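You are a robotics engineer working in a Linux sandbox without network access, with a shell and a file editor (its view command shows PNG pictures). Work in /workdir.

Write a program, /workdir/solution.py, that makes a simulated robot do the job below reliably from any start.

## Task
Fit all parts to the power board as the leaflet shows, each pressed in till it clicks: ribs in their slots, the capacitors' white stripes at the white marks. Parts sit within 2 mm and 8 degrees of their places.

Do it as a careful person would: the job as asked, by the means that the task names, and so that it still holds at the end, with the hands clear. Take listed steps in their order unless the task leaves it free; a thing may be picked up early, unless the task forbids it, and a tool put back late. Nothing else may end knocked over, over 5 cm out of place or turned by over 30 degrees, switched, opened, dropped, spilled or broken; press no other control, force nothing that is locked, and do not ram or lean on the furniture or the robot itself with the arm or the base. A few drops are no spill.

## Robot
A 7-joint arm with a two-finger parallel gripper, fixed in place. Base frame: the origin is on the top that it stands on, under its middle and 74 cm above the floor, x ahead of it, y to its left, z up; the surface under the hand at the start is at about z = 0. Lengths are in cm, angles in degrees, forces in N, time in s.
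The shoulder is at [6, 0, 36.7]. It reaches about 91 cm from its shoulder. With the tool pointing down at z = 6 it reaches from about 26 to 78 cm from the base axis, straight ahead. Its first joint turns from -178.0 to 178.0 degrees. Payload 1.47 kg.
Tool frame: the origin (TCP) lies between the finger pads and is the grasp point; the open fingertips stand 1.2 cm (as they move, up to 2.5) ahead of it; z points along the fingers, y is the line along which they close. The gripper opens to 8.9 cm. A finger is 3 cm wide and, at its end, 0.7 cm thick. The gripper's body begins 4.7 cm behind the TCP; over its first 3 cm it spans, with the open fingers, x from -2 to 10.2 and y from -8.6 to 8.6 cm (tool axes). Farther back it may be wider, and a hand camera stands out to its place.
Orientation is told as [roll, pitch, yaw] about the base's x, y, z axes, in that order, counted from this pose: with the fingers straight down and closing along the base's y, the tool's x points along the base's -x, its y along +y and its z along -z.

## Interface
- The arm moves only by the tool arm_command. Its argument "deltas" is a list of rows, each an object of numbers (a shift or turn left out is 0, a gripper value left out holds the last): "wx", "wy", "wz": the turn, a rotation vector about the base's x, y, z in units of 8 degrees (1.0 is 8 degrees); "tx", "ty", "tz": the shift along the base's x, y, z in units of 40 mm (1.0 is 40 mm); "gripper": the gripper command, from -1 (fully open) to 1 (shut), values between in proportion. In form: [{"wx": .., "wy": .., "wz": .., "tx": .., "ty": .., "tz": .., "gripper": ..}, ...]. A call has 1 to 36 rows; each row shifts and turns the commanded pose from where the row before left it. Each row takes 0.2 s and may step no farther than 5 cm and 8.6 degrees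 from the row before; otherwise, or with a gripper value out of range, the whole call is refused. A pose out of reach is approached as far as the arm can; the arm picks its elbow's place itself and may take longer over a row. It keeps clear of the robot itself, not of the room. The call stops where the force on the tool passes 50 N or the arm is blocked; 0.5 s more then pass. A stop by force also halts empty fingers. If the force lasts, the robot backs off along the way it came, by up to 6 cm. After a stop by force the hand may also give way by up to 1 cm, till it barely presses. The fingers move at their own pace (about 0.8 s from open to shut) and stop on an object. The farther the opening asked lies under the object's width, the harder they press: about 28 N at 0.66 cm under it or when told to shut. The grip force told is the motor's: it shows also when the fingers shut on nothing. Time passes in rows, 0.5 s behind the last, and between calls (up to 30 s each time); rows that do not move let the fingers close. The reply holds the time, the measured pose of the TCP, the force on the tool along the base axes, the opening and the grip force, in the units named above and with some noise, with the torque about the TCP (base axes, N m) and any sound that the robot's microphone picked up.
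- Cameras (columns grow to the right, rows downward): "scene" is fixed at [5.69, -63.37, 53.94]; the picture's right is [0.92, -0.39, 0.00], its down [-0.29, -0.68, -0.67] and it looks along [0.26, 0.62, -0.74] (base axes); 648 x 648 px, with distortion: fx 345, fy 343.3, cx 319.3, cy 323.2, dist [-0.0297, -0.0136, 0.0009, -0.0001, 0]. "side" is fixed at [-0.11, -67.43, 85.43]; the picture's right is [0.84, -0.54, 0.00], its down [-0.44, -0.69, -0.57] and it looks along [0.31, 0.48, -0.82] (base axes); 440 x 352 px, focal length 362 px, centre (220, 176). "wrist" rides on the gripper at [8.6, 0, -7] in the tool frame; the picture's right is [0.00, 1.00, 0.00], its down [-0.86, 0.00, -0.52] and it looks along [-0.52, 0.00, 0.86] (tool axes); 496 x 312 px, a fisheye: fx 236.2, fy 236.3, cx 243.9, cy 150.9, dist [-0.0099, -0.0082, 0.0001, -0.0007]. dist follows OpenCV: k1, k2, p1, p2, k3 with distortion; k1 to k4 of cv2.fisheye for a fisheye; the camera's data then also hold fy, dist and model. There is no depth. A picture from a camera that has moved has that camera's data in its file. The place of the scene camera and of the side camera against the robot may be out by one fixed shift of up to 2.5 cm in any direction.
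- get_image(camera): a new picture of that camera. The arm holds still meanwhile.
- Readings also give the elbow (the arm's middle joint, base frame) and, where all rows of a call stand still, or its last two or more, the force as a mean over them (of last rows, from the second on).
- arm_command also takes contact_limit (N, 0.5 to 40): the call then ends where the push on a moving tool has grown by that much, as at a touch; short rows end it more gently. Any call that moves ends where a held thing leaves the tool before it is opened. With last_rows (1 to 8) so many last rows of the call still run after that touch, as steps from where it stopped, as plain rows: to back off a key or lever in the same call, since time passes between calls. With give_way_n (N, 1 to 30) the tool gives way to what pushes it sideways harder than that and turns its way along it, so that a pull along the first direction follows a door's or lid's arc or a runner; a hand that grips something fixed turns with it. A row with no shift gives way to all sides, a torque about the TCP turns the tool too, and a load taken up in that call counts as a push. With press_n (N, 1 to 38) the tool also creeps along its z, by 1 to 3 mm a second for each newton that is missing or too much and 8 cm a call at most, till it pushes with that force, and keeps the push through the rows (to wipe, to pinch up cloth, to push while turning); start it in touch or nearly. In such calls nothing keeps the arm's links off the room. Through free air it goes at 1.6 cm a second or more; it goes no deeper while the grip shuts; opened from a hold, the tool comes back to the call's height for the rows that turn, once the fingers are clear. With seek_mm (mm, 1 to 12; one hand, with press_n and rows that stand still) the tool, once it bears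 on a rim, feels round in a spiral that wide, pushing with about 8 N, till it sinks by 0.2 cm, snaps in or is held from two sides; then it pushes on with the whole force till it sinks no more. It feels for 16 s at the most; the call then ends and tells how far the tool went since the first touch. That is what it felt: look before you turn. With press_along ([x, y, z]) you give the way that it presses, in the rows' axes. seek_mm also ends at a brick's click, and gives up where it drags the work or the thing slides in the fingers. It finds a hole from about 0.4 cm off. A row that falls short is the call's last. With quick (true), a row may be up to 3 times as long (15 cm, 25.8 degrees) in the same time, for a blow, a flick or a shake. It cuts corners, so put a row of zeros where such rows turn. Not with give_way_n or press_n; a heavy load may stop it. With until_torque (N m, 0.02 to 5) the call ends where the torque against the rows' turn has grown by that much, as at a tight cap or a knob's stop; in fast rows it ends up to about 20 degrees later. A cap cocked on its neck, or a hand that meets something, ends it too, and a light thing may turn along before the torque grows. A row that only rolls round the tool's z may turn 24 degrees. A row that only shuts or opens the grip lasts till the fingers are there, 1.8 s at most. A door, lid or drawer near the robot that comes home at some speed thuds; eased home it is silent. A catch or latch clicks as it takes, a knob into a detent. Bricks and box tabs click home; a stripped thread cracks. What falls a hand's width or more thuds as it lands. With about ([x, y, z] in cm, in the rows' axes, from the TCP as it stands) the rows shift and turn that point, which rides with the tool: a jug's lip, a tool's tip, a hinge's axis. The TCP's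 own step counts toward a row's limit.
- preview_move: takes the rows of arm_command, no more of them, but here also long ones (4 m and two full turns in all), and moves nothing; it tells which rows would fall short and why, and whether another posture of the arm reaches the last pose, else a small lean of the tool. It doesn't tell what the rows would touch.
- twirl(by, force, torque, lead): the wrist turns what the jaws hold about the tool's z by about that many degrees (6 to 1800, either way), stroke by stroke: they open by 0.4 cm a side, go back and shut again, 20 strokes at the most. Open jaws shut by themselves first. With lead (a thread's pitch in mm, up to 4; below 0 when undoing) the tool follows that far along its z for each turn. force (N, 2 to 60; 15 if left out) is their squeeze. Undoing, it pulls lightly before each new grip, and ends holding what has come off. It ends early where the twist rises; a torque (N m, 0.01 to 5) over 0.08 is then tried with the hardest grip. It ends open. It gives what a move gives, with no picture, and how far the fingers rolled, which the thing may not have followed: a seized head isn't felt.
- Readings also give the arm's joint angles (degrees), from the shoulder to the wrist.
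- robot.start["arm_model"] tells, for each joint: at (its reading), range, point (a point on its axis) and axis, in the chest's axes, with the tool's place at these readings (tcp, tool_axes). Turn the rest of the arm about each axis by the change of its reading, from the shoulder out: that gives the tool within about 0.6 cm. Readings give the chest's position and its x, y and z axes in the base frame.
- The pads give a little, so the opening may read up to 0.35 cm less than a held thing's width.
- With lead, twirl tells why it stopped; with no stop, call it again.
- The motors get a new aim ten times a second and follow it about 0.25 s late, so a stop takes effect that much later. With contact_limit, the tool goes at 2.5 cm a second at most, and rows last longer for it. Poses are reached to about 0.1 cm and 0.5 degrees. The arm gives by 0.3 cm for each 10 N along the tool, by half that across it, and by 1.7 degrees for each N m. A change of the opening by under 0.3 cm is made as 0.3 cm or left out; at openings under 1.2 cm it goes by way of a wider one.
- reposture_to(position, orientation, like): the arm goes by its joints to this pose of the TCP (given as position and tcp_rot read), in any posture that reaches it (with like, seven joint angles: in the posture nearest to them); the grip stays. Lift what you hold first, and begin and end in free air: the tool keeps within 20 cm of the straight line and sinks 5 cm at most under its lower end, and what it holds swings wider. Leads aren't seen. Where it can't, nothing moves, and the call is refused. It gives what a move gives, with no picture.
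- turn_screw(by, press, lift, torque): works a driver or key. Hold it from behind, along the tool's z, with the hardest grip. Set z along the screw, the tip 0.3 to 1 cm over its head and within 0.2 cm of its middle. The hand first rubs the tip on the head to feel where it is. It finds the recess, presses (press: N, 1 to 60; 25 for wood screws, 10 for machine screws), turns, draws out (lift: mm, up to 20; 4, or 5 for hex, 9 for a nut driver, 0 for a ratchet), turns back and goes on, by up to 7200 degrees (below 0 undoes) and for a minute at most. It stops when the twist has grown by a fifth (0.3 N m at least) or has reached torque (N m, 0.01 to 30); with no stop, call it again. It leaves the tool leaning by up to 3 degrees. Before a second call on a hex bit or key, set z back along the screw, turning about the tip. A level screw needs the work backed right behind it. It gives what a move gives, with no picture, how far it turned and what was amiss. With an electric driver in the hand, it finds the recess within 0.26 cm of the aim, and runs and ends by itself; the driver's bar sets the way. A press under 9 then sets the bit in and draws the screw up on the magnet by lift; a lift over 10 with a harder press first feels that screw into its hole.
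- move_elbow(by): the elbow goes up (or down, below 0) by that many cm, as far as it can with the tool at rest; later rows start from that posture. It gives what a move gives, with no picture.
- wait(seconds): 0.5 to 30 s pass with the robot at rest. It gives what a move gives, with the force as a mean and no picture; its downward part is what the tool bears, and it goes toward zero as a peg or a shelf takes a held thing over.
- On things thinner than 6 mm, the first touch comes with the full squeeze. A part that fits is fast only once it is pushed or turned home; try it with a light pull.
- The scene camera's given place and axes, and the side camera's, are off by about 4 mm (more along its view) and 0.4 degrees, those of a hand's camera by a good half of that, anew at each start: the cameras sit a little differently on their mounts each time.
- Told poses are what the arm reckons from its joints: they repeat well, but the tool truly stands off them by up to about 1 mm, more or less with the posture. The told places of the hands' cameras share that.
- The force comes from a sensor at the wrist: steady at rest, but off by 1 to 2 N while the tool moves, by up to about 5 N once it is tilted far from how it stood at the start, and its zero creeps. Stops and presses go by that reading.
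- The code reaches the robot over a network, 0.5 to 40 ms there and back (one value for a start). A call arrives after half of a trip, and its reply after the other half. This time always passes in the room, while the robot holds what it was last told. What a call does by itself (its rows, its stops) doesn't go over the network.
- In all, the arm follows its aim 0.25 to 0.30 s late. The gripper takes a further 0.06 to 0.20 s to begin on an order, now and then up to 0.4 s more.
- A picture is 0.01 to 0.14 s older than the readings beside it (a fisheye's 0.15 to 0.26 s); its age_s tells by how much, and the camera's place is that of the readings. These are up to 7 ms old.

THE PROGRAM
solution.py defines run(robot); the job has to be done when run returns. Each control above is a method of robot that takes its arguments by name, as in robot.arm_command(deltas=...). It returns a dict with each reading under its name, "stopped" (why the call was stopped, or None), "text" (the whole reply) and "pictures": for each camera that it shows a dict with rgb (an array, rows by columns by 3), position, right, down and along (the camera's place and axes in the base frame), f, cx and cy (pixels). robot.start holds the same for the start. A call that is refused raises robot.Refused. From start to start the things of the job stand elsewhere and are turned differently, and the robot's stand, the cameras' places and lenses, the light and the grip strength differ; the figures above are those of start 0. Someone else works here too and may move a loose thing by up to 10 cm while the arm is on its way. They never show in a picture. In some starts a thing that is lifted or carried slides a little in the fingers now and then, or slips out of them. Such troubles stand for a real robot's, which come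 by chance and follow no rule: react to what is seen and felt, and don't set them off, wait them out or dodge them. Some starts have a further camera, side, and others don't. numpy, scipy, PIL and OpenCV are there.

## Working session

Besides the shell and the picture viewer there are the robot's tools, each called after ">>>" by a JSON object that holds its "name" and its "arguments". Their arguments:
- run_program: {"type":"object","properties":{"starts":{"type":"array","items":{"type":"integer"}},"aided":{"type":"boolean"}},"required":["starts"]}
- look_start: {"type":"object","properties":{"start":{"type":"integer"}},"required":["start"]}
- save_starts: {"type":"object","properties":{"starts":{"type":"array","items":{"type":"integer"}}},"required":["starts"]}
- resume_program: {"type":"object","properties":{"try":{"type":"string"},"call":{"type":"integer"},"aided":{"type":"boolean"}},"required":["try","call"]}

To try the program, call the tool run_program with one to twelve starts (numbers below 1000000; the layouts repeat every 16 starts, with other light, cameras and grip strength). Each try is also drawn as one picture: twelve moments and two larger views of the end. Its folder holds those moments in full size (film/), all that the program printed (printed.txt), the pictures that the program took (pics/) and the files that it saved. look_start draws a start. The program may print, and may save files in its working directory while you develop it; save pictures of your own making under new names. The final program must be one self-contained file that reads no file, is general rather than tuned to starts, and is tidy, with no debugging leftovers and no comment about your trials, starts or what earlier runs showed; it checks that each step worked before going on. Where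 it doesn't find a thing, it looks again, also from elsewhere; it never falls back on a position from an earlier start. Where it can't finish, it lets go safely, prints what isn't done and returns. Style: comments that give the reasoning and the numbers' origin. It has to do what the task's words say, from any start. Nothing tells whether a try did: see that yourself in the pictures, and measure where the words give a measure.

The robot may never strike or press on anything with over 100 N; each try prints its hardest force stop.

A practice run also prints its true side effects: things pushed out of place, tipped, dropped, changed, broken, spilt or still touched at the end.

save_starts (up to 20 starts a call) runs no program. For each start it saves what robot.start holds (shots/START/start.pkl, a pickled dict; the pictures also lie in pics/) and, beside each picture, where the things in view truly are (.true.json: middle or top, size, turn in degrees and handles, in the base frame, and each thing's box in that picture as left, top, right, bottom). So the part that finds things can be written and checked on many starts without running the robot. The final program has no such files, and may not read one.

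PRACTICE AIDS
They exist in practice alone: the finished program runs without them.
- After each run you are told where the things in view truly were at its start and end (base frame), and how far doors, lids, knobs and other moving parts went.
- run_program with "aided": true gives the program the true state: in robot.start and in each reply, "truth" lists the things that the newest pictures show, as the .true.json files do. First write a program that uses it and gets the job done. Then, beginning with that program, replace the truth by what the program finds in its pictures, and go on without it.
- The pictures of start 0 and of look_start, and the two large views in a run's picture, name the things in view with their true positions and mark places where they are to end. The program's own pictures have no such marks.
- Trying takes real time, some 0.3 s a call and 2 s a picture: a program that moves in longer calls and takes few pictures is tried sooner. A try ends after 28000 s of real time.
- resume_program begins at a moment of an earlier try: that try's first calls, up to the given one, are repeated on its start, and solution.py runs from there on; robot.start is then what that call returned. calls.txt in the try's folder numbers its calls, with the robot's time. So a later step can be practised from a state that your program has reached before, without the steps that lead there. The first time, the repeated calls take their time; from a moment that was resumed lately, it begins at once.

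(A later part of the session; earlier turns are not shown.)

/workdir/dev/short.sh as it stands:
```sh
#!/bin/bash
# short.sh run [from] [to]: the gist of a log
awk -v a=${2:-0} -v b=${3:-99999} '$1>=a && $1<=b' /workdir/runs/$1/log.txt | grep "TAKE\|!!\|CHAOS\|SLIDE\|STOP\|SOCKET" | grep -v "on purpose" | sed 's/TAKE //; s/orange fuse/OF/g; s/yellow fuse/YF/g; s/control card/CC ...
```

```bash
cd /workdir; for s in 21 24 28 29; do echo "== $s"; dev/short.sh 033_start$s | grep -v "SOCKET\|0->0 board FINAL" | uniq -f1 -c | sed 's/^ *1 //' | cut -c1-100; done; echo == 16;  dev/short.sh 033_start16 1150 | grep -v "SOCKET\|0->0 board FINAL" | cut -c1-100
```

```text
== 21
 137 CHAOS DROP CC [33.47 -17.79 10.5 ]
 226 CC at [36 -20 0] c14.9 w 4.4 mg 0.25 13->15 table[61 33] lying
 281 CC at [62 33 3] c9.0 w 5.1 mg 0.25 50->45 table[34 36] up
 412 CHAOS DROP YF [28.35 -12.53 10.93]
 536 YF at [31 -19 2] c14.3 w 2.9 mg 0.25 29->15 table[34 36] lying
 581 YF at [35 36 0] c12.3 w 2.9 mg 0.25 60->30 the cards up
 714 CHAOS DROP OF [42.1 2.6 12 ]
 767 OF at [41 3 3] c18.9 w 2.9 mg 0.10 14->45 table[34 36] lying
 808 OF at [27 -8 3] c4.8 w 0.8 mg 0.60 15->15 board FINAL
 844 OF at [23 -14 3] c5.3 w 0.8 mg 0.60 15->15 board FINAL
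 861 CHAOS DROP OF [25 -11.81 8.18]
 980 OF at [35 36 0] c14.9 w 2.9 mg 0.25 45->45 board up
1027 OF at [48 15 5] c1.7 w 0.8 mg 0.40 1->0 board FINAL
1058 SLIDE [30.46 -15.51 4.45][180 0 140] [25.56 -11.4 4.45] 0
1132 OF at [22 -11 2] c15.9 w 2.9 mg 0.25 55->15 table[34 36] lying
1209 OF at [35 36 0] c15.4 w 2.9 mg 0.25 45->45 board up
1256 OF at [45 12 5] c2.5 w 0.8 mg 0.25 1->0 board FINAL
1303 !! All parts are fitted.
== 24
 129 CHAOS DROP CC [24.6 -23.13 6.86]
 175 CC at [19 -25 0] c13.6 w 4.4 mg 0.25 15->15 table[63 8] lying
 245 CC at [63 8 3] c9.5 w 5.1 mg 0.40 64->30 table[50 28] up
 376 CHAOS DROP YF [30.77 -9.63 9.75]
 396 YF at [30 -8 0] c17.4 w 2.2 mg 0.40 15->15 table[46 22] lying
 459 YF at [47 22 0] c12.1 w 2.9 mg 0.25 60->30 the cards up
 579 CHAOS DROP OF [30.1 -12.47 11.14]
 608 OF at [24 -10 3] c5.2 w 0.8 mg 0.60 15->15 board FINAL
 660 OF at [20 -15 3] c5.7 w 2.9 mg 0.60 15->15 board FINAL
 683 CHAOS DROP OF [31.16 -5.72 9.17]
 795 OF at [35 -18 0] c12.5 w 2.9 mg 0.40 0->0 table[46 22] lying
 849 OF at [46 22 0] c12.6 w 2.9 mg 0.25 45->45 the cards up
 902 OF at [27 -13 2] c5.5 w 2.9 mg 0.60 5->15 board FINAL
 996 OF at [40 6 1] c12.9 w 0.8 mg 0.25 30->60 the cards up
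1064 OF at [27 -13 3] c3.5 w 0.8 mg 0.60 14->0 board FINAL
1114 !! All parts are fitted.
== 28
 133 CHAOS DROP CC [55.99 35.11 9.35]
 151 CC at [56 34 1] c11.1 w 5.1 mg 0.10 2->60 table[46 18] up
 169 !! CC: the fingers met something
 184 CC at [56 34 1] c13.1 w 5.1 mg 0.10 3->30 table[15 39] lying
 236 CC at [15 39 3] c8.3 w 5.1 mg 0.60 49->45 table[46 18] up
 367 CHAOS DROP YF [60.02 28.2 8.59]
 382 YF at [61 27 2] c7.2 w 2.9 mg 0.25 2->30 the cards up
 397 !! YF: the fingers met something
 408 YF at [61 27 2] c7.2 w 2.9 mg 0.25 13->15 the cards up
 514 CHAOS DROP OF [58 24.41 8.8 ]
 530 OF at [65 24 3] c1.2 w 0.8 mg 0.60 5->0 board FINAL
 592 CHAOS DROP OF [51.31 31.23 11.23]
 635 OF at [54 29 1] c17.2 w 2.2 mg 0.10 12->15 table[46 18] lying
 686 OF at [47 18 0] c12.9 w 2.9 mg 0.25 30->60 the cards up
 740 OF at [65 24 3] c9.8 w 2.9 mg 0.10 15->15 board FINAL
 792 OF at [62 26 3] c15.7 w 0.1 mg 0.40 45->45 table[46 18] lying
 836 OF at [47 18 1] c8.8 w 0.8 mg 0.60 45->45 the cards up
 886 OF at [59 23 3] c1.8 w 0.8 mg 0.60 7->0 board FINAL
 946 !! All parts are fitted.
== 29
 134 CHAOS DROP CC [16.42 -32.14 7.4 ]
 176 CC at [20 -29 1] c12.3 w 5.1 mg 0.25 24->60 table[42 -12] up
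 279 !! YF: it isn't where it was
 355 CHAOS DROP YF [13.41 -30.46 10.63]
 408 YF at [17 -25 0] c15.4 w 2.9 mg 0.10 0->0 table[51 -8] lying
 475 YF at [51 -8 0] c11.3 w 2.9 mg 0.25 60->30 the cards up
 528 YF at [5 -32 3] c2.6 w 0.8 mg 0.60 5->0 board FINAL
 584 CHAOS DROP OF [22.75 -26.41 12.43]
 669 OF at [4 -28 3] c3.4 w 0.8 mg 0.60 6->0 board FINAL
 690 CHAOS DROP OF [26.56 -23.12 9.35]
 749 OF at [27 -15 0] c12.3 w 2.9 mg 0.40 0->0 table[51 -8] lying
 800 OF at [51 -9 0] c11.5 w 2.9 mg 0.25 60->30 the cards up
 933 OF at [16 -21 0] c17.1 w 3.4 mg 0.40 0->0 table[51 -8] lying
 951 STOP stopped in row 1: the held thing left the tool; the commanded pose is now the measured one
 960 !! OF: it has slipped out
1362 OF at [22 -16 0] c12.8 w 2.9 mg 0.40 0->0 table[51 -8] lying
1408 OF at [51 -9 0] c11.5 w 2.9 mg 0.25 60->30 the cards up
1538 !! All parts are fitted.
== 16
1188 !! CC: the fingers can't get at it
1188 !! GIVEN UP the CC can't be fitted
1209 DC at [30 -54 3] c1.0 w 5.1 mg 0.60 13->0 board FINAL
1258 CHAOS DROP YF [26.88 -54.56 8.6 ]
1286 YF at [22 -56 3] c16.3 w 0.1 mg 0.40 46->45 table[6 -36] lying
1335 YF at [7 -36 1] c7.9 w 0.8 mg 0.60 45->45 the cards up
1457 CHAOS DROP OF [27.54 -35.42 10.08]
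1471 OF at [26 -35 2] c7.3 w 2.9 mg 0.40 25->15 the cards up
1559 OF at [19 -56 3] c3.0 w 0.8 mg 0.60 9->0 board FINAL
1573 CHAOS DROP OF [19.97 -51.32 9.46]
1651 OF at [15 -48 1] c10.3 w 2.9 mg 0.25 39->45 the cards up
1699 OF at [19 -55 3] c3.0 w 0.8 mg 0.60 9->0 board FINAL
1751 !! All parts are fitted.
```

```bash
cd /workdir; cmp solution.py final_029.py && echo same; wc -l solution.py dev/src/*.py
```

```text
same
  2482 solution.py
    97 dev/src/00_head.py
   236 dev/src/10_models.py
   336 dev/src/20_vision.py
   378 dev/src/30_arm.py
    92 dev/src/35_eye.py
   159 dev/src/40_find.py
   192 dev/src/45_parts.py
   288 dev/src/50_bench.py
   284 dev/src/55_plan.py
   245 dev/src/60_hand.py
   222 dev/src/70_job.py
  5011 total
```

```bash
cd /workdir/dev; cat src/55_plan.py
```

```text
# ------------------------------------------------------------------------- planning

@functools.lru_cache(maxsize=None)
def grasps_of(kind):
    """The ways to hold a kind of part: the tool's poses in its frame, the widths, and costs.

    Both pads must bear, well inside their edges, on the widest thing between them. A wide
    patch near the part's middle holds best; pins and blades are a last resort, and so is a
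    shallow bite, from which the fingers may spring off.
    """
    points, found = skin(kind.solids, 0.2), []
    inset = 0.03 if kind in CARDS + FUSES else 0.15         # lying flat, these have no more to offer
    sides = np.linspace(-1.2, 1.2, 13 if kind in FUSES else 5)
    for closing, first, extra in ((X, Z, 0), (Z, X, 1.5), (Y, Z, 0))[:3 - (kind is CAPACITOR)]:
        for angle in range(0, 360, 15):
            ahead = turn(closing, angle) @ first
            R = np.array([np.cross(closing, ahead), closing, ahead]).T
            x, y, z = (points @ R).T
            for side, deep in itertools.product(sides, np.arange(-1.5, 2.2, 0.2)):
                within = np.minimum(np.minimum(1.5 - np.abs(x - side), deep - z), z - deep + 3.8)
                if within.max() < 0.2:
                    continue
                faces = y[within > -0.12].min(), y[within > -0.12].max()
                borne = [(within > inset) & (np.abs(y - face) < 0.04) for face in faces]
                patches = [np.c_[x, z][on] for on in borne]
                if min(map(len, patches)) < 4:
                    continue
                hold, middles = min(np.sqrt(p.var(0).sum()) for p in patches), [p.mean(0) for p in patches]
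                if hold > 0.22 and across(*middles) < 0.6:
                    width, middle = faces[1] - faces[0], np.mean(middles, 0)
                    G = pose(R @ (side, np.mean(faces), deep - tip_reach(width)), R)
                    cost = extra + 0.6 / hold + 0.2 * np.linalg.norm(middle) + 0.4 * abs(side - middle[0])
                    cost += 10 * max(min(0.6, kind.half[1]) - min(within[on].max() for on in borne), 0)
                    found += [(G @ pose(yaw=flip), round(width, 1), cost) for flip in (0, 180)]
    return tuple(np.array(column) for column in zip(*found))


def roll_of(part):
    """The turn about its axis that brings a lying capacitor's y up."""
    return pose(yaw=heading(part.T[2, :2]) - 90 if part.kind is CAPACITOR else 0)


def grasps_on(part):
    """A capacitor is round: lying, it's held about level; on end, from any side."""
    G, widths, costs = grasps_of(part.kind)
    if part.kind is not CAPACITOR:
        return G, widths, costs
    if abs(part.T[2, 2]) < 0.9:
        spins = [(roll_of(part) @ pose(yaw=yaw), abs(yaw) / 20) for yaw in (0, -20, 20)]
    else:
        steep = G[:, 2, 2] * np.sign(part.T[2, 2]) < (-0.8 if part.T[2, 2] > 0 else -0.4)
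        G, widths, costs = G[steep], widths[steep], costs[steep]
        spins = [(pose(yaw=yaw), 0) for yaw in range(0, 180, 15)]
    return (np.vstack([spin @ G for spin, _ in spins]), np.tile(widths, len(spins)),
            np.hstack([costs + extra for _, extra in spins]))


MARGINS = (0, 0.1, 0.25, 0.4, 0.6)      # the arm and a fit are each good to about 0.1


def tightness(margins):
    """What it costs to work with so little room."""
    return np.interp(margins, MARGINS, (1e3, 2.5, 0.9, 0.3, 0))


def opening_for(width, margin):
    return width + 2 * margin + 0.3


def margins_at(room, tools, widths):
    """The widest margin that the hand keeps at each pose, opened by as much; 0 for none."""
    kept = np.zeros(len(tools))
    for width in np.unique(widths):
        left = np.flatnonzero(widths == width)
        for margin in MARGINS[1:]:
            left = left[room.takes_hand(tools[left], width, opening_for(width, margin), margin)]
            kept[left] = margin
    return kept


def way_out(tool):
    """The steepest way up along which the pads keep their distance from a part's sides."""
    return unit(Z - tool[2, 1] * tool[:3, 1])


def rise_from(part, tool):
    """The shift that takes the fingertips from a grasp to 1.2 cm over the part."""
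    tips = carry(tool, hand_points(2.0, 2.0)[0])[:, 2].min()
    return max(3, carry(part.T, part.kind.points)[:, 2].max() + 1.2 - tips) * way_out(tool)


class Move:
    """A grasp G (the tool in the part's frame) with its margin, and the goal that it serves."""

    def __init__(self, cost, part, G, width, margin, goal):
        self.cost, self.part, self.G, self.width, self.margin, self.goal = cost, part, G, width, margin, goal


class Slide:
    """The shut fingers go from one pose to another, having come down opened so far; the thing ends over foot."""

    def __init__(self, first, last, opening, foot):
        self.first, self.last, self.opening, self.end = first, last, opening, foot + 1.5 * Z


class Planner:
    """Chooses grasps and goals. failed: the tool poses and widths of grasps that have gone wrong."""

    def __init__(self, bench):
        self.bench, self.chain, self.failed = bench, bench.arm.chain, []

    def effort(self, tool, room):
        posture, cost = self.chain.best(tool, room, step=8.0)
        if posture is not None and not 45 < posture[3] < 130:   # stretched or folded, it must still be able to rise
            cost = max(cost, self.chain.best(shifted(tool, 5 * way_out(tool)), room, step=8.0)[1])
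        return cost / 2

    def next_move(self, part, socket, without=()):
        """Into the socket if it stands upright; else stand it up; else lay it where that can be done."""
        room = self.bench.room(without=(part, *without))
        move = self.seat(part, socket, room) if lean(part.T[:3, 2]) < 20 else None
        move = move or self.stand_up(part, room)
        aside = self.lay_aside(part, room) if move is None or move.cost > 13 else None
        # If it already lies as it would be laid, nothing is gained by that.
        if aside and across(aside.goal.T[:3, 3], part.T[:3, 3]) < 5 and aside.goal.T[:3, 2] @ part.T[:3, 2] > 0.95:
            return move
        return aside or move

    def seat(self, part, socket, room):
        seat = self.bench.places[BOARD] @ socket.seat
        seats = [Goal(seat @ pose(yaw=yaw), 0, BOARD, socket, True) for yaw in (0, 180)[:1 + part.kind.twofold]]
        return self.choose(part, seats, room, steepest=31)

    def parkings(self, part, hold, origin):
        """Goals at which a part that is in the hand can be got rid of, its old place first."""
        room, grasp = self.bench.room(), (inverse(hold)[None], np.round([self.bench.arm.width], 1), np.zeros(1))
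        part.T = self.bench.arm.tool @ hold
        for goals in itertools.chain([[origin], self.stands(part, room)], self.beds(part, room)):
            move = self.choose(part, goals, room, grasps=grasp)
            if move:
                yield move.goal

    def stand_up(self, part, room):
        return self.choose(part, self.stands(part, room), room, base=4)

    def lay_aside(self, part, room):
        """The cheapest move to a bed; of the first few, one from which the part can then be stood up."""
        beds, tried = list(self.beds(part, room)), []
        for _ in range(6):
            moves = (self.choose(part, goals, room, base=8) for goals in beds)
            move = min(filter(None, moves), key=lambda move: move.cost, default=None)
            if move is None:
                break
            if self.stand_up(Part(part.kind, move.goal.T, True), room):
                return move
            tried.append(move)
            beds = [[goal for goal in goals if goal is not move.goal] for goals in beds]
        return tried[0] if tried else None

    def stands(self, part, room):
        """Places to stand a part up. Capacitors and fuses are too unsteady without a nest round them.
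        A fuse goes in with its blades only, which leaves more of it to the leaning fingers."""
        kind, goals = part.kind, []
        if kind not in (CAPACITOR, *FUSES):
            return [Goal(pose(spot + kind.half[2] * Z, yaw=yaw), cost / 2)
                    for spot, cost in self.bench.spots(room, part.T[:3, 3]) for yaw in range(0, 360, 30)]
        for fixture, place in self.bench.places.items():
            for socket in fixture.sockets:
                seat, rim = place @ socket.seat, socket.floor[2, 3] + kind.depth
                empty = room.height(seat[:3, 3], 1.0) < rim + 0.15 and across(seat[:3, 3], part.T[:3, 3]) > 1
                if socket.kind is kind and empty:
                    above = [pose(seat[:3, 3] + 3 * Z, turn(Z, yaw) @ DOWN) for yaw in (0, 120, 240)]
                    cost = min(5, *(self.effort(tool, room) for tool in above)) + 4 * (fixture is BOARD)
                    goals += [Goal(seat @ pose(0.4 * (kind in FUSES) * Z, yaw=yaw), cost, fixture, socket)
                              for yaw in range(0, 360, 24 if kind is CAPACITOR else 180)]
        return goals

    def beds(self, part, room):
        """For each side that a part can lie on, places where a leaning hand can take it up.
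        On the table a card is too thin for that, so it's laid on top of a ring nest."""
        spots = self.bench.spots(room, part.T[:3, 3])
        if part.kind in CARDS and RING_BLOCK in self.bench.places:
            spots = [(carry(self.bench.places[RING_BLOCK] @ ring.floor, CAPACITOR.depth * Z), 0)
                     for ring in RING_BLOCK.sockets if ring.kind is CAPACITOR]
        on_rib = 1.5 * (part.kind.rib is not None)
        sides = [(turn(X, 90), 0), (turn(X, -90), on_rib), (turn(Y, 90), 1.5), (turn(Y, -90), 1.5)]
        for R, extra in sides[:2] if part.kind in (CHOKE, *CARDS) else sides:
            goals, height = [], -(part.kind.points @ R[2]).min()
            for (spot, cost), yaw in itertools.product(spots, range(0, 360, 15 if part.kind in CARDS else 45)):
                T = pose(spot + height * Z, turn(Z, yaw) @ R)
                leaning = pose(T[:3, 3] + 1.7 * Z, turn(Z, heading(T[:3, 2])) @ turn(Y, 58) @ DOWN)
                if not spot[2] or room.takes_hand(leaning[None], 5.1, 6, 0.25)[0]:
                    goals.append(Goal(T @ inverse(roll_of(part)), extra + cost / 2 + self.effort(leaning, room)))
            yield goals

    def push(self, place, room, top=3.0):
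        """The easiest push that brings a wedged thing, so high, into the open, or None. A place above the
        table is the middle of a thing on the board or a block, which can pass over all that is lower."""
        bench, out = self.bench, unit((place - self.chain.shoulder) * [1, 1, 0])
        # The fingers' height over the place, their turn against the way, and how far behind and aside they start.
        heights = [height for height in (0.8, 1.3, 1.8) if height < top - 0.35] or [0.3]
        stances = list(itertools.product(heights, (90, 270), [4.4], [0]))
        lengths, leeway, beside_it = (5, 7.5, 10, 13), 0.9, room
        if place[2]:        # between sockets there is less choice, and their walls guide it
            stances = list(itertools.product((-0.6, -0.18, 0.1), (90, 270, 0, 180), (2.8, 3.6, 4.4),
                                             (0, -0.6, 0.6, -1.1, 1.1)))
            lengths, leeway, beside_it = (3, *lengths), 0.5, bench.room()
        cheapest, push = 14, None
        for far, yaw in itertools.product(lengths, range(0, 360, 10)):
            way = turn(Z, yaw) @ X
            track = place + np.outer(np.linspace(1.5, far, 12), way)
            if room.height(track, leeway).max() > place[2] or not bench.table[plan_cell(track[-1] + 5 * way)]:
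                continue
            cramped = 2 * sum(room.height(track[-1], within) > 0 for within in (2, 3, 4))
            for (height, spin, behind, aside), slant in itertools.product(stances, (0, -20, 20, -40, 40)):
                narrow = spin % 180 == 0        # edge first, the fingers are 1.4 wide instead of 3
                cost = cramped + far / 5 + height + abs(slant) / 40 + narrow + abs(aside)
                if cost >= cheapest:
                    continue
                R = turn(np.cross(Z, out), slant) @ turn(Z, yaw + spin) @ DOWN
                tool = pose(place + height * Z + aside * np.cross(Z, way) - tip_reach(0) * R[:, 2], R)
                first, last = shifted(tool, -behind * way), shifted(tool, (far - 2.2 - 0.8 * narrow) * way)
                if (beside_it.takes_hand(first[None], 0, 0, 0.25)[0]
                        and room.takes_hand(line(first, last, 0.6), 0, 0, 0.25).all()):
                    cost += max(self.effort(first, room), self.effort(last, room))
                    if cost < cheapest:
                        cheapest, push = cost, Slide(first, last, 0, track[-1] * [1, 1, 0])
        return push

    def drag(self, foot, room):
        """For a thing too far off or too hemmed in for a proper grasp: a pinch with the very
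        fingertips, as deep as they reach and however askew, that drags it nearer. Or None."""
        inward = heading(self.chain.shoulder - foot)
        ways = [far * turn(Z, inward + yaw) @ X for far in (12, 8, 5) for yaw in (0, -25, 25, -50, 50)]
        ways = [way for way in ways if not room.height(np.linspace(foot + way / 3, foot + way, 9), 3).any()]
        yaws = sorted(range(-75, 76, 15), key=abs)
        for deep, opening, yaw, slant in itertools.product((1.2, 0.6, 0, -0.6, -1.2, -1.8), (WIDEST, 6.5), yaws,
                                                           (45, 52, 58, 64)):
            R = turn(Z, inward + yaw) @ turn(Y, slant) @ DOWN
            tips = foot + deep * unit(R[:, 2] * [1, 1, 0]) + (1.5 * R[2, 0] + 0.4) * Z      # a finger is 3 wide
            first = pose(tips - tip_reach(0) * R[:, 2], R)
            for way in ways if self.effort(first, room) < 5 else ():
                last = shifted(first, way + 0.2 * Z)
                tools = np.array([first, *line(first, last, 1.0)])
                if room.takes_hand(tools, 0, opening, 0.25).all() and self.effort(last, room) < 5:
                    return Slide(first, last, opening, foot + way)
        return None

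    def choose(self, part, goals, room, steepest=70, base=0, grasps=None):
        """The cheapest move to one of the goals (which all lean alike), or None."""
        if not goals:
            return None
        G, widths, costs = grasps or grasps_on(part)
        leans = [lean(-(T @ G)[:, :3, 2]) for T in (part.T, goals[0].T)]
        able = (leans[0] < 70) & (leans[1] < steepest) & (np.abs((part.T @ G)[:, 2, 1]) < 0.65)
        costs = base + costs + (leans[0] / 60) ** 2 + (leans[1] / 10 if steepest < 45 else (leans[1] / 45) ** 2)
        G, widths, costs = G[able], widths[able], costs[able]
        tools = part.T @ G
        margins = margins_at(room, tools, widths)
        for n in np.flatnonzero((margins > 0) & (np.abs(tools[:, 2, 1]) > 0.1)):
            path = line(tools[n], shifted(tools[n], 3 * way_out(tools[n])), 1.0)
            margins[n] = min(margins[n], margins_at(room, path, np.full(len(path), widths[n])).min())
        costs += tightness(margins)
        for tool, width in self.failed:
            near = (np.linalg.norm(tools[:, :3, 3] - tool[:3, 3], axis=1) < 2.5) & (np.abs(widths - width) < 0.35)
            costs += 2 * (near & (np.einsum("nij,ij->n", tools[:, :3, :3], tool[:3, :3]) > 2.88))
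        # Grasps that point the same way cost the arm about the same.
        ways = np.unique(np.round(G[:, :3, :3], 2).reshape(-1, 9) + 0.0, axis=0, return_inverse=True)[1].ravel()
        for way in np.unique(ways[margins > 0]):
            same = np.flatnonzero(ways == way)
            costs[same] += self.effort(tools[same[costs[same].argmin()]], room)
        best = Move(100, *[None] * 5)
        for goal in sorted(goals, key=lambda goal: goal.cost):
            left, tried = np.flatnonzero(costs + goal.cost < best.cost), set()
            totals = costs[left] + goal.cost + tightness(margins_at(room, goal.T @ G[left], widths[left]))
            for total, n in sorted(zip(totals, left)):
                if total < best.cost and ways[n] not in tried:
                    tried.add(ways[n])
                    total += self.effort(goal.T @ G[n], room)
                    if total < best.cost:
                        best = Move(total, part, G[n], widths[n], margins[n], goal)
        return best if best.part else None
```

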